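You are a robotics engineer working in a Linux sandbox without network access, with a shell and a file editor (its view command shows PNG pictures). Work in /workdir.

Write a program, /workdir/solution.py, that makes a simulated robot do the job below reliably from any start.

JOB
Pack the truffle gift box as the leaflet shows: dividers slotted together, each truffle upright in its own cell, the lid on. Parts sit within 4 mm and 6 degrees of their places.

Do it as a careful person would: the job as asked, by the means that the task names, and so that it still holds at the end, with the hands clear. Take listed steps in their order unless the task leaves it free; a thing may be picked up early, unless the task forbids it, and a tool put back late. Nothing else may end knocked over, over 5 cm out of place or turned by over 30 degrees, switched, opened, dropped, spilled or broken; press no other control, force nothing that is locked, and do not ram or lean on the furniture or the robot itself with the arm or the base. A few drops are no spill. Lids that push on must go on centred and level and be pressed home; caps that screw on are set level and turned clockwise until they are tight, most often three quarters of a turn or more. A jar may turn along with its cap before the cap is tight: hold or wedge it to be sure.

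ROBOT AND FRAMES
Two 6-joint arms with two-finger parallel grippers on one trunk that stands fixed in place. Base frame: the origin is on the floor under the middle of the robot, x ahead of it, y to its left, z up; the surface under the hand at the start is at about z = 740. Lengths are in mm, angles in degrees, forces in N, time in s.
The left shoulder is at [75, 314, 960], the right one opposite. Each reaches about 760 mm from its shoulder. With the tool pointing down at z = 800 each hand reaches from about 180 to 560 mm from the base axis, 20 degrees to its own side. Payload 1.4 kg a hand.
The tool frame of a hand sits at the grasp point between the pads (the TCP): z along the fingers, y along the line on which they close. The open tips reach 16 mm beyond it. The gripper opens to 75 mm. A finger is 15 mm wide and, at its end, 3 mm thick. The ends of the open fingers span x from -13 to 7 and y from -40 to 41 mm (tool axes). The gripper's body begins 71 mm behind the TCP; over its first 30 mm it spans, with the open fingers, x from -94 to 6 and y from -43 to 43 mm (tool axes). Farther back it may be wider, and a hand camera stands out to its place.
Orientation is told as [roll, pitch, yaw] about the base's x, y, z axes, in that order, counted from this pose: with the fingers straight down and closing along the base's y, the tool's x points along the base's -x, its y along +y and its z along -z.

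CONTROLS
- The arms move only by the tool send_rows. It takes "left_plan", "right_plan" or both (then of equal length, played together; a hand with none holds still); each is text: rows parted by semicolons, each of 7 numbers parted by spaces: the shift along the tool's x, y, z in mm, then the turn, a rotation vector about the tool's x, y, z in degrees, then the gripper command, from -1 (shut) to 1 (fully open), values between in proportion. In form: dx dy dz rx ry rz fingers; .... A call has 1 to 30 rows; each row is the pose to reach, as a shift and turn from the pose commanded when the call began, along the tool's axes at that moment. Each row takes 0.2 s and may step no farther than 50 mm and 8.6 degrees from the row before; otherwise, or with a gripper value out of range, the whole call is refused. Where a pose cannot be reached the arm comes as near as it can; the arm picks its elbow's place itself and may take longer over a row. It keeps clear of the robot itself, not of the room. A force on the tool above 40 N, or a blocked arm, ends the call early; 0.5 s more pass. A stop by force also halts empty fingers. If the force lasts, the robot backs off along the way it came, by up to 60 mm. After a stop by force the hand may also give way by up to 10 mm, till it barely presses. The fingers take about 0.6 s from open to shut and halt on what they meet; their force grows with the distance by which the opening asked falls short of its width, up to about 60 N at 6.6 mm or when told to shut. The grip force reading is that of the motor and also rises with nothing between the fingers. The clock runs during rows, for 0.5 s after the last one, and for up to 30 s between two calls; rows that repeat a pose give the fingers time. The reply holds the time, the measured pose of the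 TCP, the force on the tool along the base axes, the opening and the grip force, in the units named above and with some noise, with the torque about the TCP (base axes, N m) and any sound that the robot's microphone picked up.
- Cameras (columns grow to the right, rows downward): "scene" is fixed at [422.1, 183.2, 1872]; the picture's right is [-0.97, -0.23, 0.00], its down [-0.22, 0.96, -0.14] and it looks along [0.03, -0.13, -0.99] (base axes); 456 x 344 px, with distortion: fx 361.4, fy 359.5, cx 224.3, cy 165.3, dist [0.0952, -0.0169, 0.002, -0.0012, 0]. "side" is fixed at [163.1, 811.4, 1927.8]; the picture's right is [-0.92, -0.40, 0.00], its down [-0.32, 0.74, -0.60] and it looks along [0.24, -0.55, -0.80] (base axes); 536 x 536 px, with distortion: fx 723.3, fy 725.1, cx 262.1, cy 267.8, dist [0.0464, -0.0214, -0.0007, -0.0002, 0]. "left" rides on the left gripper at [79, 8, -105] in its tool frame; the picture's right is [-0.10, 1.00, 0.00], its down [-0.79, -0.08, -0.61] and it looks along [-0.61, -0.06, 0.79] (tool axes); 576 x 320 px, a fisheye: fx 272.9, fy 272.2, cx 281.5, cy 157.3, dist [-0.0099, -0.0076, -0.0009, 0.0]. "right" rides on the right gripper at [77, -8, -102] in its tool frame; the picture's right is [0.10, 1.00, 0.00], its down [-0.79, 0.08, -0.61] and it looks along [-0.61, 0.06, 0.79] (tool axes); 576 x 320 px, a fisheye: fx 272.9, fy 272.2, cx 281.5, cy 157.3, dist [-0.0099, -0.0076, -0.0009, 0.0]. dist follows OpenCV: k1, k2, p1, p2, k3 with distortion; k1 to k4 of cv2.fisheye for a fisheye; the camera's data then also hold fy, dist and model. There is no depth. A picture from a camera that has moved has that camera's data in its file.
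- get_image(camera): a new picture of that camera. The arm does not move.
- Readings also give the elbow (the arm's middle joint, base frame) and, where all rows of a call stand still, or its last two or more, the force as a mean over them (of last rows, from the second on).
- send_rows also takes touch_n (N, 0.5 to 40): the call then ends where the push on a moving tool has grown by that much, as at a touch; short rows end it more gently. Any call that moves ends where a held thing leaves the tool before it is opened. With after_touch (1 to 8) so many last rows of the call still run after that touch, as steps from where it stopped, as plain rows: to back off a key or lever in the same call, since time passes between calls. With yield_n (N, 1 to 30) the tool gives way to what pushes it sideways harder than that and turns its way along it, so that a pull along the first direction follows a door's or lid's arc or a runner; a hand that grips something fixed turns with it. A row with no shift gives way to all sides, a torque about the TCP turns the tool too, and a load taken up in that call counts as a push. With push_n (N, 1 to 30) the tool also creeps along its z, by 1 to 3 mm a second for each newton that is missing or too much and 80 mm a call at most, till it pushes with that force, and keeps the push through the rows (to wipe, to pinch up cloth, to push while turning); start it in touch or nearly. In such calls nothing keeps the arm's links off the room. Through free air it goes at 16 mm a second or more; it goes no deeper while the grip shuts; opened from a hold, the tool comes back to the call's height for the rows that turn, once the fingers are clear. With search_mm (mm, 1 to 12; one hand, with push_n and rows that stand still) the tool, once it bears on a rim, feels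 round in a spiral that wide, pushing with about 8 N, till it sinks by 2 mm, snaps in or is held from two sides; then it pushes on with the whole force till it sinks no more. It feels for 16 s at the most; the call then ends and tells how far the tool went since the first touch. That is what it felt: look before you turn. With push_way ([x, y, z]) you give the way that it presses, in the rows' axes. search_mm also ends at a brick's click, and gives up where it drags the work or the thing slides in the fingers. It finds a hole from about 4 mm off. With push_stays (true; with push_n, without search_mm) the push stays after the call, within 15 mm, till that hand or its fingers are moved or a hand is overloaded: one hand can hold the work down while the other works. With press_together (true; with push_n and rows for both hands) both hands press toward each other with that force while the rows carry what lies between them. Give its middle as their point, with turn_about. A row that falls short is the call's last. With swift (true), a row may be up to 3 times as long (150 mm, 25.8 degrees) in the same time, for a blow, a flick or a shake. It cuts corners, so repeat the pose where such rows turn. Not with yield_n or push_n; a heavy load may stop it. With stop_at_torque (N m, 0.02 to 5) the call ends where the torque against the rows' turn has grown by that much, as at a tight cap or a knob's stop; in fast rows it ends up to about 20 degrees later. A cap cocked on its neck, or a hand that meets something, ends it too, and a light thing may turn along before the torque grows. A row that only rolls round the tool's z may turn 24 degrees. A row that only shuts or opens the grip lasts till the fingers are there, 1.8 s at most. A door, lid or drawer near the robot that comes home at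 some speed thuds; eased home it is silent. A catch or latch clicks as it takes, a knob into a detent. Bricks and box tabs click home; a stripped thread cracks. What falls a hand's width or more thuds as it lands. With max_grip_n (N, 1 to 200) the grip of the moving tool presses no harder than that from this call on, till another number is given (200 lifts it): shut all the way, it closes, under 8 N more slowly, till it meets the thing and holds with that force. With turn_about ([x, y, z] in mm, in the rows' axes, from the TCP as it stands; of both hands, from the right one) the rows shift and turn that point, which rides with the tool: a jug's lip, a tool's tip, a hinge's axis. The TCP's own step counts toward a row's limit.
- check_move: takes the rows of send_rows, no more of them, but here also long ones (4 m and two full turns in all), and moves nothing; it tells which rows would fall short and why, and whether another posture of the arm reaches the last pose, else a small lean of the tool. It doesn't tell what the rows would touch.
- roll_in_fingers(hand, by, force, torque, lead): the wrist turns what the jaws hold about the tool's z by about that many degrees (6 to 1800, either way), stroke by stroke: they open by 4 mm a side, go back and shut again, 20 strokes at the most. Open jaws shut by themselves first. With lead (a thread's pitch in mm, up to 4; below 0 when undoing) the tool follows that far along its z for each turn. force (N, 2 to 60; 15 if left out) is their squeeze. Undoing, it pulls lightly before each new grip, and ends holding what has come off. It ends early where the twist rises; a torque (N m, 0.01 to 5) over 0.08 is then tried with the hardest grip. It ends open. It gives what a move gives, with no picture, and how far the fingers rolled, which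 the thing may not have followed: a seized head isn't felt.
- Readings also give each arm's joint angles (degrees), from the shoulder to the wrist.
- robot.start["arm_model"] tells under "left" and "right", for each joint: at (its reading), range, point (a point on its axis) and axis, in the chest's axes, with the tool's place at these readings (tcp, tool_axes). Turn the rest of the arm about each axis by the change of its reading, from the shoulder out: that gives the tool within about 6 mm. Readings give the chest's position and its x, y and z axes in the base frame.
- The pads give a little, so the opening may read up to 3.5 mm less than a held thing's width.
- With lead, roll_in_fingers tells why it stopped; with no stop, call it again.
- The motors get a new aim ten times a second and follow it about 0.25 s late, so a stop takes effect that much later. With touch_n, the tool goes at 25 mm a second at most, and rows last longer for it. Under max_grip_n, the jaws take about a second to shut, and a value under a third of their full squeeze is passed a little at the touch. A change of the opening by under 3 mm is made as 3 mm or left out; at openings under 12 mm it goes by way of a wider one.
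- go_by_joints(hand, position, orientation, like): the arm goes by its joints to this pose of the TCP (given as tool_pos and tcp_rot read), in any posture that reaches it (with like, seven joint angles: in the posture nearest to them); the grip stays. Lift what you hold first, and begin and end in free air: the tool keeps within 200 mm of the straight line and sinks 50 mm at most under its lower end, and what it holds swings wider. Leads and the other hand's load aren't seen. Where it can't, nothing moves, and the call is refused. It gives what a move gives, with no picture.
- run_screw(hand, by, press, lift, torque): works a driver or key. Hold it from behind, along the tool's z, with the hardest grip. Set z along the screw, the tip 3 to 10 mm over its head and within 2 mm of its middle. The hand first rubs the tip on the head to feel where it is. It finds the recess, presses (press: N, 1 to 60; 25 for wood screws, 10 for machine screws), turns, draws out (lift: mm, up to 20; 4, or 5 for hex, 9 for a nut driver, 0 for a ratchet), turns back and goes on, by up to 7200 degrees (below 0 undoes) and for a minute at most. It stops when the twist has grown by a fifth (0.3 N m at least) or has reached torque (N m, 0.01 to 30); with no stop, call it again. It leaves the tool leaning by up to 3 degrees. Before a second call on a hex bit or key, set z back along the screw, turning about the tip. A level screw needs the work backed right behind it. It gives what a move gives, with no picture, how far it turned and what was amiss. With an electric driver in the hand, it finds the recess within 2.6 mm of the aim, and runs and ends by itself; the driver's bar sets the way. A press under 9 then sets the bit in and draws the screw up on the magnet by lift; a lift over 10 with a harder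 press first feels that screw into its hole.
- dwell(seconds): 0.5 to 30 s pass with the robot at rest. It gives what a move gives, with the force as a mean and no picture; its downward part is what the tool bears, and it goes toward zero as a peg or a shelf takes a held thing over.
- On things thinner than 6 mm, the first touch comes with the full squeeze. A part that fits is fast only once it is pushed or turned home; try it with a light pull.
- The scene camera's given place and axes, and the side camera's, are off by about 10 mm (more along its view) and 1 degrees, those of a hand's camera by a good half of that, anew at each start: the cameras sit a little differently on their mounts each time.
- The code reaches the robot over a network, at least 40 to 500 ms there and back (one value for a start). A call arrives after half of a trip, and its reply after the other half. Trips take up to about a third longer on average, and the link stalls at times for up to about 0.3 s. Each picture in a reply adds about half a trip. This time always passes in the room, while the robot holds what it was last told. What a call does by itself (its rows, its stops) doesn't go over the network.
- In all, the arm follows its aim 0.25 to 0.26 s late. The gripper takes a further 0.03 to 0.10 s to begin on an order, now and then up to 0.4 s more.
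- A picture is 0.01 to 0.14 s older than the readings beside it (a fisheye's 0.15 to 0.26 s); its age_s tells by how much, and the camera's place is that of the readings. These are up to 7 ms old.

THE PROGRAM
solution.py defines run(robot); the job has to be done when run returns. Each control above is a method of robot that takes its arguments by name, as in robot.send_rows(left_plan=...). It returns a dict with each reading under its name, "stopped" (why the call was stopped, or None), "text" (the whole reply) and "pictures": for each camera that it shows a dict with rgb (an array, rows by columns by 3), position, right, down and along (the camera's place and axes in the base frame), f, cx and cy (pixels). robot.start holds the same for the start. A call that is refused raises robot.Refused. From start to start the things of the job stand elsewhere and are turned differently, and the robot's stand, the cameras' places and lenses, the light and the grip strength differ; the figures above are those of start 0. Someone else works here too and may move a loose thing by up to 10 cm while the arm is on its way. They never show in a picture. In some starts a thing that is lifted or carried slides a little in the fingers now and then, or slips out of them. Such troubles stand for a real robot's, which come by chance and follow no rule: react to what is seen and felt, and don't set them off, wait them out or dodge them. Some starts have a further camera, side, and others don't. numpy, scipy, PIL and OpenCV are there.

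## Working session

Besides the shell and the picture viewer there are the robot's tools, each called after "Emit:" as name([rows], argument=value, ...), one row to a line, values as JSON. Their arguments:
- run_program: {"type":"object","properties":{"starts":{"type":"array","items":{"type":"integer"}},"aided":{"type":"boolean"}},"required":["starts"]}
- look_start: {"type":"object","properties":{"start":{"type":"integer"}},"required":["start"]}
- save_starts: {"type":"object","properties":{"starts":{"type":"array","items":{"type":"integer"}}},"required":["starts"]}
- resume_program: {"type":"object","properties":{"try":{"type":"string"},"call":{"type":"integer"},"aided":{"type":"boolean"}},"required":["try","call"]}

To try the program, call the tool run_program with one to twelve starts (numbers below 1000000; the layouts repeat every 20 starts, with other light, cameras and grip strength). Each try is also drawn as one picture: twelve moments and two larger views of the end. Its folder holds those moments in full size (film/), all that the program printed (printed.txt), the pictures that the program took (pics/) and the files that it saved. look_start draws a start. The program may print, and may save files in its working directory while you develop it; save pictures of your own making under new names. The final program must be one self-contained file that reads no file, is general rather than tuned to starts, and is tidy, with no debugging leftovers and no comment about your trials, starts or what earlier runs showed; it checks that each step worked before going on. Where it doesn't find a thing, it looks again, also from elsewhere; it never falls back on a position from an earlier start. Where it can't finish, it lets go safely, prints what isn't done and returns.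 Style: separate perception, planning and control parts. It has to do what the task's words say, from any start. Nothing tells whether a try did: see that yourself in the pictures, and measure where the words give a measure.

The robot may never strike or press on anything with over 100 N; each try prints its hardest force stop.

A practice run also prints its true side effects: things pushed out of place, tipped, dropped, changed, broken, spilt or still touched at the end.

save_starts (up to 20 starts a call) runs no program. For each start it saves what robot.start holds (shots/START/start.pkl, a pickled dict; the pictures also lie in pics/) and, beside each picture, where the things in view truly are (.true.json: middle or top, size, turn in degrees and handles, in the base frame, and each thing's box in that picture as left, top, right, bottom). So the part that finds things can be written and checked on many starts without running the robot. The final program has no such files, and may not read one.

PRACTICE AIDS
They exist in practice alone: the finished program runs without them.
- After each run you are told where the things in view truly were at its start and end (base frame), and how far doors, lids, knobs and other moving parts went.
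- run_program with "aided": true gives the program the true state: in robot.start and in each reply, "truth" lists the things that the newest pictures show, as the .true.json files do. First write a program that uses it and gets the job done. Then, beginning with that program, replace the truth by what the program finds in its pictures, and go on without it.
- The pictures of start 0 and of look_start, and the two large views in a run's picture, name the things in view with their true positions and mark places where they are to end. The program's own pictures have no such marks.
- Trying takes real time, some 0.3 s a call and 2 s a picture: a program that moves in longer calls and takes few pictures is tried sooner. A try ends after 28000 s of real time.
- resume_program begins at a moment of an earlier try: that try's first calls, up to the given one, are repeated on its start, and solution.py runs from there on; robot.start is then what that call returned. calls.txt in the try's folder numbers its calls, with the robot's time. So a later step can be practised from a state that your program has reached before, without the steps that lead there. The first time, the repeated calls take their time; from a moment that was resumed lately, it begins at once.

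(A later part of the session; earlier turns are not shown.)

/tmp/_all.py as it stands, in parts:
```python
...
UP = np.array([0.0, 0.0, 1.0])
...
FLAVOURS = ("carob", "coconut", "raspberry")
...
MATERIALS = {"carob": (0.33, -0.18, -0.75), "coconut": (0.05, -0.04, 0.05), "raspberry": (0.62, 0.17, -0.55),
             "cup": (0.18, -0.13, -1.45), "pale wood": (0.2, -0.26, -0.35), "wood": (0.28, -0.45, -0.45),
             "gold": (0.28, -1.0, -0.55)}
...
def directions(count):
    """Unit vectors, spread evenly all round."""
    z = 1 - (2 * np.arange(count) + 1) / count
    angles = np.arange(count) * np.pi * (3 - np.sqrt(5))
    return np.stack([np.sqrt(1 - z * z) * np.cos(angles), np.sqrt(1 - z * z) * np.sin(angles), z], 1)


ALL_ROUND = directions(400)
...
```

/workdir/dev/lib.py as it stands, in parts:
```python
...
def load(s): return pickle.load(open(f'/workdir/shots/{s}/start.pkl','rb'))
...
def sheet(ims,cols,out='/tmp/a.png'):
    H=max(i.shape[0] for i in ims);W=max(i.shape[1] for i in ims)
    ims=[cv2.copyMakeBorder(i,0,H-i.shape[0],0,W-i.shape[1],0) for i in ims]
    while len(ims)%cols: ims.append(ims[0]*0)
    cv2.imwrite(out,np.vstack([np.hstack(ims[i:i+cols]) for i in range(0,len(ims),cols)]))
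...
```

```bash
cd /workdir && cat > dev/st5.py <<'E'
exec(open('/workdir/dev/lib.py').read())
D=pickle.load(open('/tmp/st_a.pkl','rb'))+pickle.load(open('/tmp/st_b.pkl','rb'))
def feat(c):
    r,g,b=np.log(c+0.03).T; return np.stack([r-g,b-g,g],1)
AX=np.vstack([UP,directions(150)]); SW=(AX@ALL_ROUND.T>-0.15)*1.0; TILT=np.degrees(np.arccos(AX[:,2]))
def est(d,M,wl,fmin):
    V=0
    for f,c in d['ball']:
        lab=np.linalg.norm((feat(c)[:,None]-M)*(1,1,wl),axis=-1).argmin(1)
        V=V+np.eye(len(M))[lab]*(f*(f>fmin))[:,None]
    S=SW@V[:,:3]+((1-SW)@V[:,3])[:,None]; tot=max(V.sum(),1)
    lying=TILT>60
    return S[~lying&(TILT<15)].max()/tot,S[lying].max()/tot,FLAVOURS[S.max(0).argmax()],V.sum(),TILT[S.max(1).argmax()]
if __name__=='__main__':
  for cup in ((0.18,-0.13,-1.45),(0.14,-0.08,-1.3),(0.12,-0.07,-1.3)):
    for wl in (0.12,0.08):
      for fmin in (0.35,0.5):
        M=np.array(list(MATERIALS.values())); M[3]=cup
        R=[(d,*est(d,M,wl,fmin)) for d in D]; R=[r for r in R if r[4]>25]
        line=''
        for site in('TRAY','BOX'):
            up=np.array([r[2]-r[1] for r in R if r[0]['tilt']<10 and r[0]['key'][2]==site]); ly=np.array([r[2]-r[1] for r in R if r[0]['tilt']>40 and r[0]['key'][2]==site])
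            line+='%s up %s ly %s | '%(site,np.sort(up)[-3:],np.sort(ly)[:5])
        print(cup,wl,fmin,line,'wrong',sum(r[3]!=r[0]['kind'] for r in R),len(R))
E
python dev/st5.py
```

```text
(0.18, -0.13, -1.45) 0.12 0.35 TRAY up [-0.  0.  0.] ly [-0.02 -0.    0.06  0.09  0.12] | BOX up [0.23 0.3  0.83] ly [0.12 0.13 0.14 0.15 0.15] |  wrong 8 370
(0.18, -0.13, -1.45) 0.12 0.5 TRAY up [0.01 0.01 0.01] ly [-0.01 -0.    0.07  0.11  0.12] | BOX up [0.25 0.33 0.85] ly [0.13 0.13 0.14 0.15 0.15] |  wrong 9 370
(0.18, -0.13, -1.45) 0.08 0.35 TRAY up [0. 0. 0.] ly [-0.02 -0.01  0.06  0.1   0.14] | BOX up [0.15 0.32 0.64] ly [0.08 0.09 0.09 0.1  0.12] |  wrong 8 370
(0.18, -0.13, -1.45) 0.08 0.5 TRAY up [0.01 0.01 0.01] ly [-0.01 -0.01  0.07  0.13  0.15] | BOX up [0.15 0.35 0.66] ly [0.08 0.08 0.1  0.1  0.12] |  wrong 8 370
(0.14, -0.08, -1.3) 0.12 0.35 TRAY up [0. 0. 0.] ly [-0.02 -0.    0.06  0.12  0.16] | BOX up [0.54 0.78 0.89] ly [0.02 0.03 0.04 0.04 0.05] |  wrong 3 370
(0.14, -0.08, -1.3) 0.12 0.5 TRAY up [0.01 0.01 0.01] ly [-0.01 -0.    0.07  0.09  0.15] | BOX up [0.55 0.78 0.9 ] ly [0.03 0.03 0.04 0.05 0.06] |  wrong 3 370
(0.14, -0.08, -1.3) 0.08 0.35 TRAY up [0.   0.   0.01] ly [-0.02 -0.    0.05  0.13  0.19] | BOX up [0.53 0.61 0.88] ly [0.   0.01 0.02 0.03 0.04] |  wrong 4 370
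(0.14, -0.08, -1.3) 0.08 0.5 TRAY up [0.01 0.01 0.01] ly [-0.01 -0.    0.05  0.09  0.18] | BOX up [0.55 0.65 0.89] ly [-0.    0.01  0.02  0.05  0.05] |  wrong 3 370
(0.12, -0.07, -1.3) 0.12 0.35 TRAY up [0. 0. 0.] ly [-0.03 -0.    0.04  0.09  0.13] | BOX up [0.54 0.8  0.89] ly [-0.03 -0.03 -0.02 -0.01  0.  ] |  wrong 2 370
(0.12, -0.07, -1.3) 0.12 0.5 TRAY up [0.01 0.01 0.01] ly [-0.01 -0.    0.04  0.06  0.11] | BOX up [0.55 0.79 0.89] ly [-0.03 -0.03 -0.03 -0.01  0.02] |  wrong 2 370
(0.12, -0.07, -1.3) 0.08 0.35 TRAY up [0.01 0.01 0.01] ly [-0.02 -0.    0.04  0.09  0.15] | BOX up [0.54 0.76 0.88] ly [-0.03 -0.03 -0.02 -0.01  0.01] |  wrong 2 370
(0.12, -0.07, -1.3) 0.08 0.5 TRAY up [0.01 0.01 0.01] ly [-0.01 -0.    0.04  0.06  0.14] | BOX up [0.55 0.76 0.89] ly [-0.03 -0.03 -0.02 -0.    0.02] |  wrong 2 370
```

```bash
cd /workdir && cat > dev/st6.py <<'E'
__name__='x'; exec(open('/workdir/dev/st5.py').read())
M=np.array(list(MATERIALS.values())); M[3]=(0.16,-0.11,-1.4)
R=[(d,*est(d,M,0.1,0.4)) for d in D]; R=[r for r in R if r[4]>25]
up=sorted((r for r in R if r[0]['tilt']<10),key=lambda r:r[1]-r[2])[:10]
ly=sorted((r for r in R if r[0]['tilt']>40),key=lambda r:r[2]-r[1])[:8]
wr=[r for r in R if r[3]!=r[0]['kind']][:6]
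ims=[]
for r in up+ly+wr:
    d=r[0]; im=np.hstack(d['ims'][:3]+[d['ims'][0]*0]*(3-len(d['ims'][:3]))); im=cv2.resize(im,None,fx=2,fy=2)
    cv2.putText(im,'%s>%s %d g%.2f %s %d'%(d['kind'][:3],r[3][:3],d['tilt'],r[2]-r[1],d['key'][0][:3]+d['key'][0][-4:],d['key'][1]),(2,12),0,.45,(0,255,255)); ims.append(im)
sheet(ims,4)
E
python dev/st6.py
```

```text
(no output)
```

View /tmp/a.png

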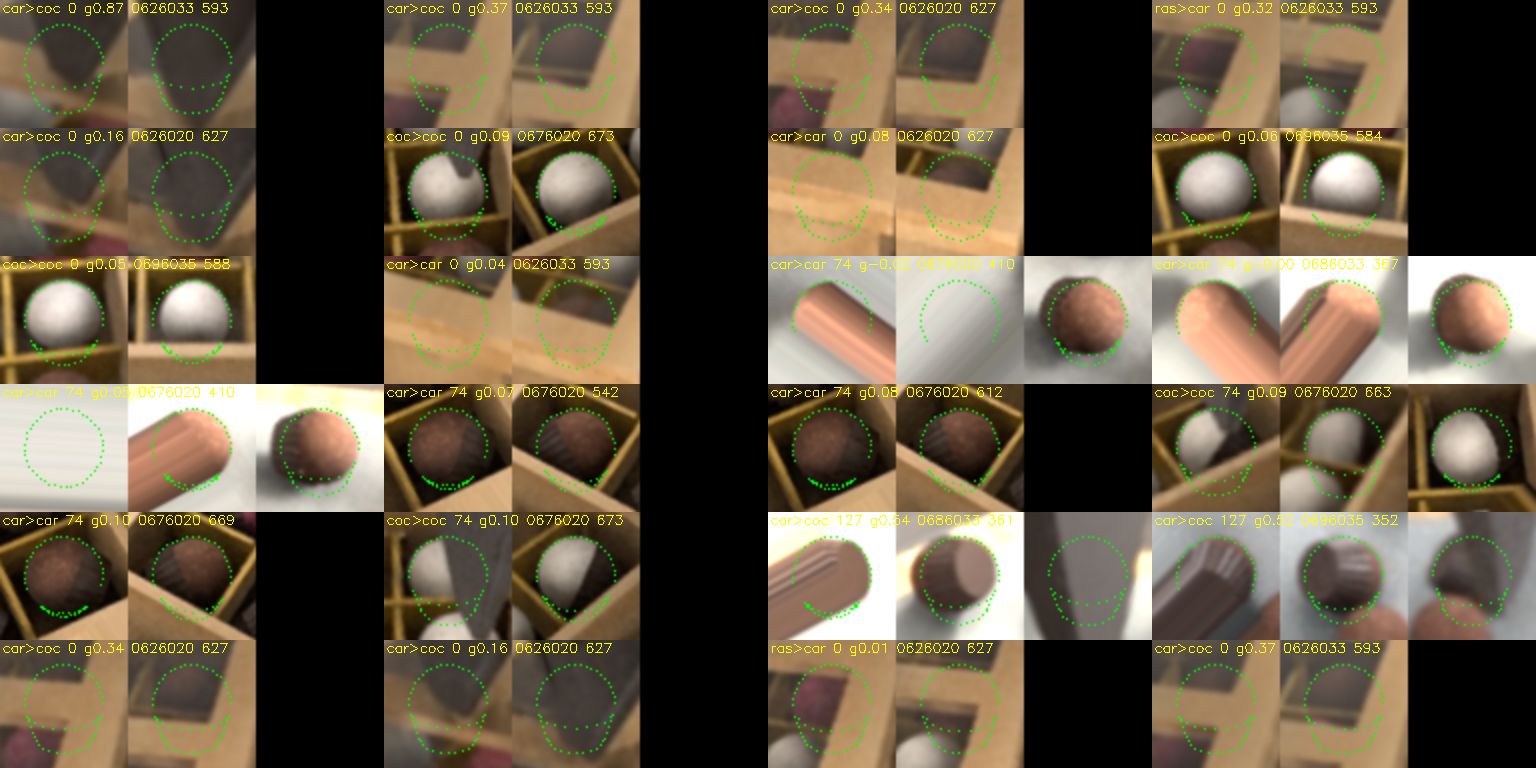

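```bash
cd /workdir; ls; wc -l src/*.py; ls dev | tr '\n' ' '; ls /tmp/*.pkl
```

```text
dev
notes.txt
old
pics
runs
shots
solution.py
src
start0
     8 src/05_head.py
   114 src/10_geom.py
    38 src/20_kin.py
   304 src/25_shapes.py
   171 src/30_view.py
   108 src/35_fit.py
    50 src/40_find.py
   210 src/45_eye.py
   285 src/50_survey.py
   244 src/55_plan.py
   200 src/60_arm.py
   612 src/70_skills.py
   288 src/80_job.py
  2632 total
base.py cam.py cardlog.py col1.py crop.py dbg.py e1.py e10.py e11.py e12.py e13.py e14.py e2.py e20.py e21.py e22.py e23.py e24.py e3.py e4.py e5.py e6.py e7.py e8.py e9.py ed.py endcheck.py ends.py final.py fing.py fing2.py g1.py g10.py g2.py g3.py g4.py g5.py g6.py g7.py g8.py g9.py kin0.py lib.py meas.py mem.py mk.sh mont.py n.sh names.py old3.py plot.py reg1.py reg2.py reg3.py reg4.py shapes0.py st0.py st1.py st2.py st3.py st4.py st5.py st6.py strip.py sum.py t1.py t10.py t11.py t12.py t13.py t14.py t15.py t16.py t17.py t18.py t19.py t2.py t20.py t21.py t22.py t23.py t24.py t25.py t26.py t27.py t28.py t29.py t3.py t30.py t31.py t32.py t33.py t34.py t35.py t36.py t37.py t38.py t39.py t4.py t40.py t41.py t42.py t43.py t44.py t45.py t5.py t6.py t7.py t8.py t9.py truth.py /tmp/D.pkl
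/tmp/D6.pkl
/tmp/R.pkl
/tmp/box.pkl
/tmp/boxC.pkl
/tmp/col1.pkl
/tmp/cols.pkl
/tmp/few.pkl
/tmp/lmat.pkl
/tmp/rmat.pkl
/tmp/rmat2.pkl
/tmp/st_a.pkl
/tmp/st_b.pkl
/tmp/t28_0.pkl
/tmp/t28_1.pkl
```

```bash
cd /workdir; cat src/50_survey.py
```

```text
FLAVOURS = ("carob", "coconut", "raspberry")
GRID_STEP = 2.5

# Colours against the trays' grey, as the logarithms of red over green, blue over green, and green.
MATERIALS = {"carob": (0.33, -0.18, -0.75), "coconut": (0.05, -0.04, 0.05), "raspberry": (0.62, 0.17, -0.55),
             "cup": (0.18, -0.13, -1.45), "pale wood": (0.2, -0.26, -0.35), "wood": (0.28, -0.45, -0.45),
             "gold": (0.28, -1.0, -0.55)}
CUP = list(MATERIALS).index("cup")


def directions(count):
    """Unit vectors, spread evenly all round."""
    z = 1 - (2 * np.arange(count) + 1) / count
    angles = np.arange(count) * np.pi * (3 - np.sqrt(5))
    return np.stack([np.sqrt(1 - z * z) * np.cos(angles), np.sqrt(1 - z * z) * np.sin(angles), z], 1)


ALL_ROUND = directions(400)


def level_grid(half_length, half_width, z):
    steps = [np.arange(-half, half, GRID_STEP) for half in (half_length, half_width)]
    return np.stack(np.meshgrid(*steps, [z]), -1)[:, :, 0]


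def within(points, size, margin=0.0):
    return np.all(np.abs(points[..., :2]) < size[:2] + margin, -1)


def tray_grid(margin):
    """Points on a tray and on the table round it, in the tray's frame."""
    grid = level_grid(*TRAY_SIZE[:2] + margin, 0.0)
    grid[within(grid, TRAY_SIZE), 2] = TRAY_SIZE[2]
    return grid


def clear_of(points, site, other, size, margin):
    """Of these points in the site's frame, those that lie outside the other site."""
    return points[~within(apply(inverse(other.pose) @ site.pose, points), size, margin)]


def tray_colour(views):
    """The tray's own colour: the commonest tint on it, which neither shadows, glare nor the things on it shift."""
    colours = np.vstack([colours[shown] for colours, shown in (view.sample(tray_grid(-5)[::6, ::6]) for view in views)])
    colours = colours[colours.max(1) < 245] + 1
    if len(colours) < 20:
        return views[0].grey
    tints = np.log(colours / colours[:, 1:2])
    alike = np.array([np.linalg.norm(tints - tint, axis=1) < 0.06 for tint in tints])
    plain = alike[alike.sum(1).argmax()]
    return np.exp(np.median(tints[plain], 0)) * np.median(colours[plain, 1])


def materials(view, points):
    """For each point, 1 for the material that its colour is nearest to; all 0 where it doesn't show."""
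    colours, shown = view.sample(points)
    red, green, blue = np.moveaxis(np.log(colours / view.grey + 0.03), -1, 0)
    away = np.stack([red - green, blue - green, green], -1)[..., None, :] - list(MATERIALS.values())
    return np.eye(len(MATERIALS))[np.linalg.norm(away * (1, 1, 0.12), axis=-1).argmin(-1)] * shown[..., None]


def flavour(site, views, truffle):
    """A truffle's kind by its colour; None if mostly something else shows there. Cups often look like carob."""
    points, votes = apply(truffle.place, Truffle.CENTRE) + TRUFFLE_RADIUS * ALL_ROUND, 0.0
    for view in views:
        eye = view.pose[:3, 3]
        facing = (unit(eye - points) * ALL_ROUND).sum(1)
        votes += (facing * (facing > 0.35) * ~site.hides(points, eye, truffle)) @ materials(view, points)
    best = (votes[:len(FLAVOURS)] * (0.4, 1, 1)).argmax()
    note("flavour", FLAVOURS[best], float(votes[:CUP + 1].sum() / max(votes.sum(), 1)), votes)
    return FLAVOURS[best] if votes[:CUP + 1].sum() > 0.5 * votes.sum() and votes[best] > 8 else None


def add_truffle(site, views, place, spread, least, least_toppled):
    """Adds a truffle to the site's list if one shows near this place, with at least that share of its outline.

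    It is taken to stand, unless a toppled one fits clearly better.
    """
    truffle = Thing("truffle", TRUFFLE, place)
    support = site.fit(truffle, views, (spread, spread, 1))
    truffle.kind = flavour(site, views, truffle)
    if not truffle.kind:
        return False
    guesses = [Thing(truffle.kind, shape, truffle.place) for shape in TOPPLED if support < 0.92]
    supports = [site.fit(guess, views) for guess in guesses]
    note("stance", float(support), float(max(supports, default=0)))
    if max(supports, default=0) > support + 0.05:
        truffle, support, least = guesses[np.argmax(supports)], max(supports), least_toppled
    if support > least:
        site.things.append(truffle)
    return support > least


def truffle_scores(site, views, feet):
    """How much the views look as if a truffle were on each of these points, 0 to 1: by its ball, or by that and its cup."""
    total, count = 0.0, 0.0
    for view in views:
        eye, T = view.pose[:3, 3], inverse(view.pose)
        ball = [part[:, 3:-2] for part in Truffle.rims(feet + Truffle.CENTRE, eye, 18)]
        points, tangents = map(np.hstack, zip(ball, Truffle.cups(feet, eye, 5)))
        at, normals = view.outline(apply(T, points), rotate(T, tangents))
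        crowns = feet + Truffle.CENTRE + (0, 0, 8)
        telling = view.telling(at) * ~site.hides(crowns, eye)[:, None]
        sweet = ~materials(view, crowns)[:, CUP + 1:].any(1, keepdims=True)
        total += view.edge_response(at, normals, False, 2) * (telling > 0) * sweet
        count += telling
    least = min(1.6, 0.7 * len(views))
    return np.max([total[:, :n].mean(1) / np.maximum(count[:, :n].mean(1), least) for n in (ball[0].shape[1], None)], 0)


def find_truffles(site, views, feet, least):
    """Adds to the site's list the truffles that stand or lie on any of these points."""
    scores = np.concatenate([truffle_scores(site, views, part) for part in np.array_split(feet, 14)])
    for _ in range(30):
        best = scores.argmax()
        if scores[best] < 0.3:
            break
        note("peak", float(scores[best]), feet[best])
        found = add_truffle(site, views, pose(feet[best]), 2, least, 0.8)
        scores[np.linalg.norm(feet - feet[best], axis=1) < TRUFFLE_RADIUS * (1.7 if found else 0.7)] = 0


def survey_tray(tray, views, box, lid):
    """Lists the dividers and the truffles on the tray and next to it.

    The tray's rim alone may leave a view some pixels off, so the things first found serve to align the views anew.
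    """
    grey = tray_colour(views)
    for _ in range(2):
        for view in views:
            view.grey = grey
            if tray.truffles:
                tray.align(view)
        tray.things = []
        find_dividers(tray, views)
        feet = clear_of(clear_of(tray_grid(40).reshape(-1, 3), tray, box, BOX_SIZE, 5), tray, lid, LID_SIZE, 5)
        for card in tray.things:
            feet = feet[~within(apply(inverse(card.place), feet), np.array([card.shape.half + 5, TRUFFLE_RADIUS - 2]))]
        find_truffles(tray, views, feet, 0.6)
        if not tray.truffles:
            break


def survey_box(box, views, trays):
    """Lists anew the truffles in the box's cells, on top of them, and on the table round the box."""
    box.things = [thing for thing in box.things if thing not in box.truffles or any(in_cell(thing, cell) for cell in CELLS)]
    feet = level_grid(*BOX_SIZE[:2] + (170, 110), 0.0).reshape(-1, 3)
    for site, size, margin in [(box, BOX_SIZE, 10)] + [(tray, TRAY_SIZE, 0) for tray in trays]:
        feet = clear_of(feet, box, site, size, margin)
    find_truffles(box, views, np.vstack([feet, level_grid(*BOX_SIZE[:2] - 15, RIB_TOP).reshape(-1, 3)]), 0.72)
    for cell in CELLS:
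        check_cell(box, views, cell)


def in_cell(thing, cell):
    return thing.kind in FLAVOURS and np.linalg.norm(thing.place[:3, 3] - cell[:3, 3]) < 12


def check_cell(box, views, cell):
    """Lists anew what is in the cell. A truffle that was stood there is taken to be upright still."""
    known = next((thing for thing in box.things if in_cell(thing, cell)), None)
    if known and known.shape is TRUFFLE and box.fit(known, views, (3, 3, 1)) > 0.3 and flavour(box, views, known):
        return
    box.things = [thing for thing in box.things if thing is not known]
    add_truffle(box, views, cell, 3, 0.3, 0.35)


def find_seated(box, views, kind, place):
    """Adds a divider to the box's list if it shows at its place there."""
    thing = Thing(kind, SEATED[kind], place)
    shows = box.fit(thing, views, (0.5, 1, 0.5)) > 0.5
    if shows:
        box.things.append(Thing(kind, thing.shape, place))
    return shows


def gold_on_grey(view, points):
    """How much these points look like gold card on a tray, 0 to 1."""
    return np.clip((yellowness(view.sample(points)[0]) - yellowness(view.grey) - 0.06) / 0.12, 0, 1)


def gold_anywhere(view, points):
    return np.clip((view.golden.colours(view.pixels(apply(inverse(view.pose), points)))[..., 0] - DULL) / 70, 0, 1)


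def gold_map(views, grid, heights, gold_at):
    """How gold it looks at these heights over each point of the grid."""
    columns = grid[:, :, None] + np.outer(heights, UP)
    shown = [view.sample(columns)[1] for view in views]
    gold = sum((gold_at(view, columns) * seen).mean(-1) for view, seen in zip(views, shown))
    return (gold / np.maximum(sum(seen.mean(-1) for seen in shown), 0.8)).astype(np.float32)


def gold_bars(gold, grid, least):
    """The straight gold lines in such a map, the clearest first, as (score, pose of the middle, length)."""
    yaws = np.arange(0, 180, 3.0)
    half = int(SHORT_DIVIDER.half / GRID_STEP)
    bar = np.zeros((2 * half + 1,) * 2, np.float32)
    bar[half] = 1 / len(bar)
    bars = [cv2.warpAffine(bar, cv2.getRotationMatrix2D((half, half), -yaw, 1), bar.shape) for yaw in yaws]
    for _ in range(8):
        scores = np.array([cv2.filter2D(gold, -1, bar, borderType=cv2.BORDER_CONSTANT) for bar in bars])
        k, row, column = np.unravel_index(scores.argmax(), scores.shape)
        if scores[k, row, column] < least:
            break
        place = flat_pose(*grid[row, column], yaws[k])
        along, across = np.moveaxis(apply(inverse(place), grid)[..., :2], -1, 0)
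        strip = (np.abs(across) < 4) & (np.abs(along) < 125) & (gold > 0.6 * scores[k, row, column])
        first, last = np.percentile(along[strip], (2, 98))
        gold[(np.abs(across) < 25) & (np.abs(along) < 125)] = 0
        note("bar", float(scores[k, row, column]), place[:3, 3], yaws[k], float(last - first))
        yield scores[k, row, column], place @ shift((first + last) / 2), last - first


def find_dividers(tray, views):
    """Adds to the tray's list the dividers that stand upright on it."""
    grid = tray_grid(0)
    for score, place, length in gold_bars(gold_map(views, grid, (3, 7, 11, 15, 19), gold_on_grey), grid, 0.33):
        kind = "long divider" if length > 127 else "short divider"
        thing = Thing(kind, UPRIGHT[kind], place)
        if length > 90 and score + tray.fit(thing, views, (5, 1.5, 1)) > 1:
            tray.things.append(thing)


def parts_of(sites, frame=np.eye(4)):
    """These sites and all on them, as (shape, pose in the frame)."""
    return [(shape, inverse(frame) @ site.pose @ T)
            for site in sites for shape, T in [(site.shape, np.eye(4))] + site.parts()]


def without_cards(views, site, sites):
    """The views, which are posed on the site, with the dividers that these sites list left out."""
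    cards = [(shape, T) for shape, T in parts_of(sites, site.pose) if isinstance(shape, (Divider, Seated))]
    for view, (shape, T) in product(views, cards):
        low, high = np.add(shape.blocks[0], [[-3], [3]])
        view.hide(apply(inverse(view.pose) @ T, np.array(list(product(*np.linspace(low, high, 4).T)))), 2)
    return views


def spot_card(site, views):
    """Roughly where the middle of a dropped card is, on or near the site; None if none shows."""
    half, heights = (TRAY_SIZE[:2] + (40, 170), (5, 12, 19)) if site.shape is TRAY else (BOX_SIZE[:2] + 90, (8, 20, 35, 50))
    grids = [level_grid(*half, z) for z in heights]
    bars = [next(gold_bars(gold_map(views, grid, (-2, 2), gold_anywhere), grid, 0.4), (0, None)) for grid in grids]
    return max(bars, key=lambda bar: bar[0])[1]


def fit_dropped(views, shape, middle, others):
    """Fits a card that may stand, lean or lie about there; returns how much of it the views confirm, and its pose."""
    def prepared(T, spread):
        foot = shift(z=-CARD_HEIGHT / 2)
        return Fit([(view.golden, visible_edges([(shape, T @ foot)], view.pose[:3, 3], others).moved(inverse(T)),
                     lambda x, back=inverse(view.pose): back @ T @ twist(x)) for view in views], spread, slack=1.75)

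    results = []
    for lean in range(-90, 90, 30):
        T = middle @ turn(x=lean)
        T = T @ twist(prepared(T, (15, 6, 6, 12, 4, 4)).search(draws=3000, finalists=4).x)
        for _ in range(2):
            fit = prepared(T, (4, 2, 2, 6, 1.5, 1.5)).refine((4, 3, 2))
            T = T @ twist(fit.x)
        note("dropped", lean, float(fit.quality), float(fit.support), T[:3, 3], heading(T), float(lean_of(T)), fit=fit)
        results.append((fit.support, T @ turn(x=180 * (T[2, 2] < 0)) @ shift(z=-CARD_HEIGHT / 2)))
    return max(results, key=lambda result: result[0])


def notch_contrast(views, shape, T):
    """How clearly a card's slots show where this pose has them."""
    points, total = shape.notches[:, None] + np.outer((-7, 7, *range(-3, 4)), (1, 0, 0)), 0.0
    for view in views:
        colours, shown = view.sample(apply(T, points))
        against_flanks = np.linalg.norm(colours[:, 2:, None] - colours[:, None, :2], axis=-1).min(-1)
        total += against_flanks.max(1) @ shown.all(1)
    note("notches", float(total))
    return total


def find_dropped(views, kind, middle, others):
    """The card that is about there, or None. Of one that lies, its slots tell which edge is its top."""
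    support, T = fit_dropped(views, Dropped(UPRIGHT[kind]), middle, others)
    if abs(lean_of(T)) > STEEPEST:
        T = max((T, T @ shift(z=CARD_HEIGHT) @ turn(x=180)), key=lambda T: notch_contrast(views, UPRIGHT[kind], T))
    return Thing(kind, UPRIGHT[kind], T) if support > 0.6 else None
```

```bash
cd /workdir; cat dev/st5.py; echo ------; cat dev/st1.py; echo -----; cat dev/st0.py; echo ----; cat dev/st3.py; echo; echo ----; cat dev/lib.py
```

```text
exec(open('/workdir/dev/lib.py').read())
D=pickle.load(open('/tmp/st_a.pkl','rb'))+pickle.load(open('/tmp/st_b.pkl','rb'))
def feat(c):
    r,g,b=np.log(c+0.03).T; return np.stack([r-g,b-g,g],1)
AX=np.vstack([UP,directions(150)]); SW=(AX@ALL_ROUND.T>-0.15)*1.0; TILT=np.degrees(np.arccos(AX[:,2]))
def est(d,M,wl,fmin):
    V=0
    for f,c in d['ball']:
        lab=np.linalg.norm((feat(c)[:,None]-M)*(1,1,wl),axis=-1).argmin(1)
        V=V+np.eye(len(M))[lab]*(f*(f>fmin))[:,None]
    S=SW@V[:,:3]+((1-SW)@V[:,3])[:,None]; tot=max(V.sum(),1)
    lying=TILT>60
    return S[~lying&(TILT<15)].max()/tot,S[lying].max()/tot,FLAVOURS[S.max(0).argmax()],V.sum(),TILT[S.max(1).argmax()]
if __name__=='__main__':
  for cup in ((0.18,-0.13,-1.45),(0.14,-0.08,-1.3),(0.12,-0.07,-1.3)):
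    for wl in (0.12,0.08):
      for fmin in (0.35,0.5):
        M=np.array(list(MATERIALS.values())); M[3]=cup
        R=[(d,*est(d,M,wl,fmin)) for d in D]; R=[r for r in R if r[4]>25]
        line=''
        for site in('TRAY','BOX'):
            up=np.array([r[2]-r[1] for r in R if r[0]['tilt']<10 and r[0]['key'][2]==site]); ly=np.array([r[2]-r[1] for r in R if r[0]['tilt']>40 and r[0]['key'][2]==site])
            line+='%s up %s ly %s | '%(site,np.sort(up)[-3:],np.sort(ly)[:5])
        print(cup,wl,fmin,line,'wrong',sum(r[3]!=r[0]['kind'] for r in R),len(R))
------
"""samples: for each group of views and true truffle, the views, site and upright edge fit -> /tmp/st.pkl (ball samples)"""
__name__='x'; exec(open('/workdir/dev/st0.py').read())
def cases(r):
    E=looks(r); grey=grey_of(E)
    for g in groups(r):
        shape=g[0]['look']['shape']
        subs=[g[i:i+3] for i in range(0,len(g),3)] if shape=='TRAY' else [g] if len(g)==2 else [g[-7:-2],g[-4:-2],g[-2:]] if len(g)>=7 else [g[-2:]] if len(g)>1 else []
        for sub in subs:
            if len(sub)<2: continue
            views=[posed(e,grey) for e in sub]; site=site_of(sub[-1]['look'])
            truth={(t['name'],tuple(t['centre'])):t for e in sub for t in e['truth'] or [] if 'truffle' in t['name']}.values()
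            if shape=='BOX':
                b=[t for t in sub[-1]['truth'] or [] if t['name']=='gift box']
                if not b or any(k=='lid' for k,_,_ in sub[-1]['look']['things']): continue
                site.pose=facing(flat_pose(*b[0]['centre'][:2],TABLE_Z,b[0]['yaw']),heading(site.pose))
            site.things=[t for t in site.things if not isinstance(t.shape,Truffle)]
            ts=[]
            for t in truth:
                p=apply(inverse(site.pose),t['centre']); size=TRAY_SIZE if shape=='TRAY' else BOX_SIZE
                if not within(p,size) or p[2]<0: continue
                th=Thing(t['name'].split()[0],TRUFFLE,pose((*p[:2],8 if shape=='TRAY' else 5))); th.tilt=t['tilt']; ts.append(th)
            site.things+=ts
            yield (r,sub[0]['n'],shape),site,views,ts
def ball(site,views,t):
    out=[]; points=apply(t.place,Truffle.CENTRE)+TRUFFLE_RADIUS*ALL_ROUND
    for v in views:
        eye=v.pose[:3,3]; f=(unit(eye-points)*ALL_ROUND).sum(1); c,s=v.sample(points)
        out.append((f*s*~site.hides(points,eye,t),c/v.grey))
    return out
if sys.argv[0].endswith('st1.py'):
    D=[]
    for r in [r for r in sys.argv[2:] if any(e.get('truth') for e in load_log(r)) and load_log(r)[0]['pic']['path']]:
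        for key,site,views,ts in cases(r):
            for t in ts:
                s=site.fit(t,views,(5,5,1)) if key[2]=='TRAY' else site.fit(t,views,(3,3,1))
            for t in ts:
                s=site.fit(t,views)
                D.append(dict(key=key,kind=t.kind,tilt=t.tilt,support=s,ball=ball(site,views,t),ims=[patch_ims(site,v,t,64)[0] for v in views]))
    pickle.dump(D,open(sys.argv[1],'wb')); print(len(D),sum(d['tilt']>40 for d in D))
-----
"""dataset of (site, views, true truffles) groups"""
exec(open('/workdir/dev/lib.py').read())
def groups(r):
    E=looks(r); G=[]; i=0
    while i<len(E):
        e=E[i]; op=e['read']['left_gripper_width']
        if op>70 and e.get('truth') and e['look']['shape'] in('TRAY','BOX') and not e['look']['held']:
            j=i
            while j+1<len(E) and E[j+1]['n']-E[j]['n']<=3 and E[j+1]['look']['shape']==e['look']['shape'] and E[j+1]['read']['left_gripper_width']>70: j+=1
            G.append(E[i:j+1]); i=j+1
        else: i+=1
    return G
if __name__=='__main__':
    for r in sys.argv[1:]:
        print(r,[(g[0]['n'],g[0]['look']['shape'][0],len(g)) for g in groups(r)])
----
__name__='x'; exec(open('/workdir/dev/lib.py').read())
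class R:
    Refused=Exception
    def get_image(s,camera):
        p=json.load(open(s.f+'.json')); p['rgb']=cv2.imread(s.f+'.png')[...,::-1].copy(); return {'pictures':{camera:p}}
def replay(cp,run,nums,site,opening,spreads=None,hand='left'):
    r=R(); job=restore(cp,r); arm=getattr(job,hand); site=site(job); arm.attend(site); views=[]
    for n,o in zip(nums,opening):
        r.f='/workdir/runs/%s/pics/%03d_%s'%(run,n,hand); arm.opening=o
        views.append(arm.eye.look(site,spreads or [(18,2.5,1.5,.4),(35,6,1.5,.4)]))
    return job,site,views
if sys.argv[0].endswith('st3.py'):
    def note(*a,**k):
        if a[0] in('locate','stance','flavour','peak','align'): print(*a)
    def tray(job): t=job.trays[job.left]; t.things=[]; return t
    job,site,views=replay('runs/062_start6020/cp_10.pkl','061_start6020',(584,586,588),tray,(74.8,)*3)
    survey_tray(site,views,job.box,job.lid); print(tell(site))

----
import glob,pickle,json,sys
_src=''.join(open(f).read() for f in sorted(glob.glob('/workdir/src/*.py')))
open('/tmp/_all.py','w').write(_src)
exec(compile(_src,'/tmp/_all.py','exec'))
np.set_printoptions(precision=2,suppress=True,linewidth=170)
def load(s): return pickle.load(open(f'/workdir/shots/{s}/start.pkl','rb'))
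def from_rpy(a): return Rotation.from_euler('xyz',a,degrees=True).as_matrix()@FINGERS_DOWN
def read_pose(d,h): return pose(d[h+'_tool_pos'],from_rpy(d[h+'_tcp_rot']))
def draw(view,pts,sc=2,cols=None,crop=None):
    im=cv2.resize(view.rgb[...,::-1],None,fx=sc,fy=sc,interpolation=cv2.INTER_CUBIC)
    if not isinstance(pts,list): pts=[pts]
    for k,P in enumerate(pts):
        c=(cols or [(0,255,0),(255,0,255),(255,255,0),(0,0,255),(255,0,0)])[k%5]
        for u in view.pixels(P):
            x,y=np.rint((u+.5)*sc-.5).astype(int)
            if 0<=x<im.shape[1] and 0<=y<im.shape[0]: im[y:y+1+(sc>2),x:x+1+(sc>2)]=c
    if view.fisheye: im=im[::-1,::-1].copy()
    if crop: im=im[int(crop[1]*sc):int(crop[3]*sc),int(crop[0]*sc):int(crop[2]*sc)]
    return im
def sheet(ims,cols,out='/tmp/a.png'):
    H=max(i.shape[0] for i in ims);W=max(i.shape[1] for i in ims)
    ims=[cv2.copyMakeBorder(i,0,H-i.shape[0],0,W-i.shape[1],0) for i in ims]
    while len(ims)%cols: ims.append(ims[0]*0)
    cv2.imwrite(out,np.vstack([np.hstack(ims[i:i+cols]) for i in range(0,len(ims),cols)]))
class ShapeFit(Fit):
    """place(x)-> list of Edges in camera frames; for identification only"""
    def __init__(s,views,place,spread):
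        Fit.__init__(s,[(v,e,None) for v,e in zip(views,place(np.zeros(len(spread))))],spread);s.place=place;s.views=views
    def _outlines(s,x,stride=1): return [v.outline(e.points,e.tangents) for v,e in zip(s.views,s.place(x))]
    def _jacobian(s,at,normals):
        return np.stack([((np.vstack([v.pixels(e.points) for v,e in zip(s.views,s.place(s.x+0.01*d))])-at)*normals).sum(1)/0.01 for d in np.eye(len(s.x))],1)
NOM={'left':pose([79,7.8,-105],rot([-28.37,-31.35,91.73])),'right':pose([79,-7.8,-104.2],rot([-30.53,-27.72,81.08]))}
def note(*a,**k): pass
KIND={'gift box':BOX,'long divider':LONG_DIVIDER,'short divider':SHORT_DIVIDER}
def true_things(log):
    """all things ever listed, by rounded position (for static scenes)"""
    out={}
    for e in log:
        for t in e['truth'] or []:
            out[(t['name'],tuple(t['centre']))]=t
    return list(out.values())
def true_part(t):
    n=t['name'];sh=KIND.get(n) or (TRUFFLE if 'truffle' in n else LID if 'lid' in n else None)
    return sh and (sh,flat_pose(*t['centre'][:2],t['foot_top_z'][0],t['yaw']))
def logged_view(e):
    v=View(e['pic']);st=e['state'][e['cam']]
    for hull in hand_hulls(e['read'][e['cam']+'_gripper_width']): v.hide(apply(inverse(st['mount']),hull),3)
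    v.pose=st['pose']@st['mount'];return v
def show_fit(fit,sc=1.5):
    ims={}
    for (view,_,_),(at,_),shown,good in zip(fit.sights,fit._outlines(fit.x),fit.shown,fit.matched):
        im=ims.setdefault(id(view.rgb),cv2.resize(view.rgb[...,::-1],None,fx=sc,fy=sc,interpolation=cv2.INTER_CUBIC))
        for u,g in zip(at[shown>0],good[shown>0]):
            x,y=np.rint((u+.5)*sc-.5).astype(int);im[y:y+2,x:x+2]=(0,255,0) if g else (0,0,255)
    return [i[::-1,::-1] for i in ims.values()]
def restore(path,robot=None):
    class U(pickle.Unpickler):
        def persistent_load(s,k): return robot if k=='robot' else {} if k=='reply' else globals()[k]
    return U(open(path,'rb')).load()[1]
def site_of(L):
    s=Site(L['shape'],globals()[L['shape']]); s.pose=L['pose']; s.things=[Thing(k,globals()[n],T) for k,n,T in L['things']]; return s
class StubArm:
    def __init__(s,e): s.hand=e['cam']; s.pose=e['state'][s.hand]['pose']; s.opening=e['read'][s.hand+'_gripper_width']; s.load=None
    def correct(s,c): s.pose=displaced(s.pose,c)
def stub_eye(e):
    eye=Eye.__new__(Eye); eye.arm=StubArm(e); eye.mount=e['state'][e['cam']]['mount']; eye.picture=lambda:View(e['pic'])
    for sh,T in held_of(e.get('look',{'held':[]})): eye.arm.load=Thing('x',sh,None); eye.arm.load.held=T
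    return eye
def held_of(L): return [(globals()[n],T) for n,T in L['held']]
MAT=TRAY
def looks(r,cam='left'):
    L=load_log(r)
    return [e for e in L if e['cam']==cam and e.get('look') and e['look']['result'] is not None]
def posed(e,grey=None):
    v=logged_view(e); v.pose=e['look']['result']
    if grey is not None: v.grey=grey
    return v
def grey_of(E): return tray_colour([posed(e) for e in E if e['look']['shape'] in('TRAY','MAT')][:3])
def tell(site): return [(t.kind[:3],*(site.pose@t.place)[:3,3].round().astype(int).tolist())+(() if t.shape is TRUFFLE else ('az%d'%np.degrees(np.arctan2(*(site.pose[:3,:3]@t.shape.axis)[1::-1])),'t%d'%np.degrees(np.arccos(t.shape.axis[2])))) for t in site.truffles]
PAL=np.array([(40,70,140),(255,255,255),(180,80,255),(200,0,0),(120,200,120),(60,160,60),(0,220,220)],np.uint8)
def patch_ims(site,view,t,S=100):
    c,eye=apply(t.place,Truffle.CENTRE),view.pose[:3,3]; tw=unit(eye-c); ac=unit(np.cross((0,0,1),tw)); up=np.cross(tw,ac)
    g=np.linspace(-24,24,S); P=c+g[None,:,None]*ac-g[:,None,None]*up
    col,sh=view.sample(P); m=materials(view,P); lab=PAL[m.argmax(-1)]*m.any(-1)[...,None]
    im=np.clip(col[...,::-1]*1.5,0,255).astype(np.uint8).copy(); lab=lab.astype(np.uint8)
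    e=t.shape.outline(apply(inverse(t.place),eye)).moved(t.place).points; e=eye+(e-eye)*(np.linalg.norm(eye-c)/((eye-e)@tw))[:,None]
    for p in e:
        x,y=int(round(((p-c)@ac+24)/48*(S-1))),int(round((24-(p-c)@up)/48*(S-1)))
        if 0<=x<S and 0<=y<S: im[y,x]=(0,255,0)
    return [im,lab]

for _k, _s in enumerate(TOPPLED): globals()['TOPPLED_%d' % _k] = _s
class _P: pass

class LazyPic(dict):
    def __missing__(s,k):
        if k!='rgb': raise KeyError(k)
        return cv2.imread(s['path'])[...,::-1].copy()
def load_log(r):
    L=pickle.load(open(f'/workdir/runs/{r}/log.pkl','rb'))
    P=sorted(p for p in glob.glob(f'/workdir/runs/{r}/pics/*.png') if not p.split('/')[-1].startswith('000'))
    P.sort(key=lambda p:int(p.split('/')[-1].split('_')[0]))
    for e,p in zip(L,P[-len(L):] if len(P)>=len(L) else [None]*len(L)): e['pic']=LazyPic(e['pic'],path=p)
    return L
```

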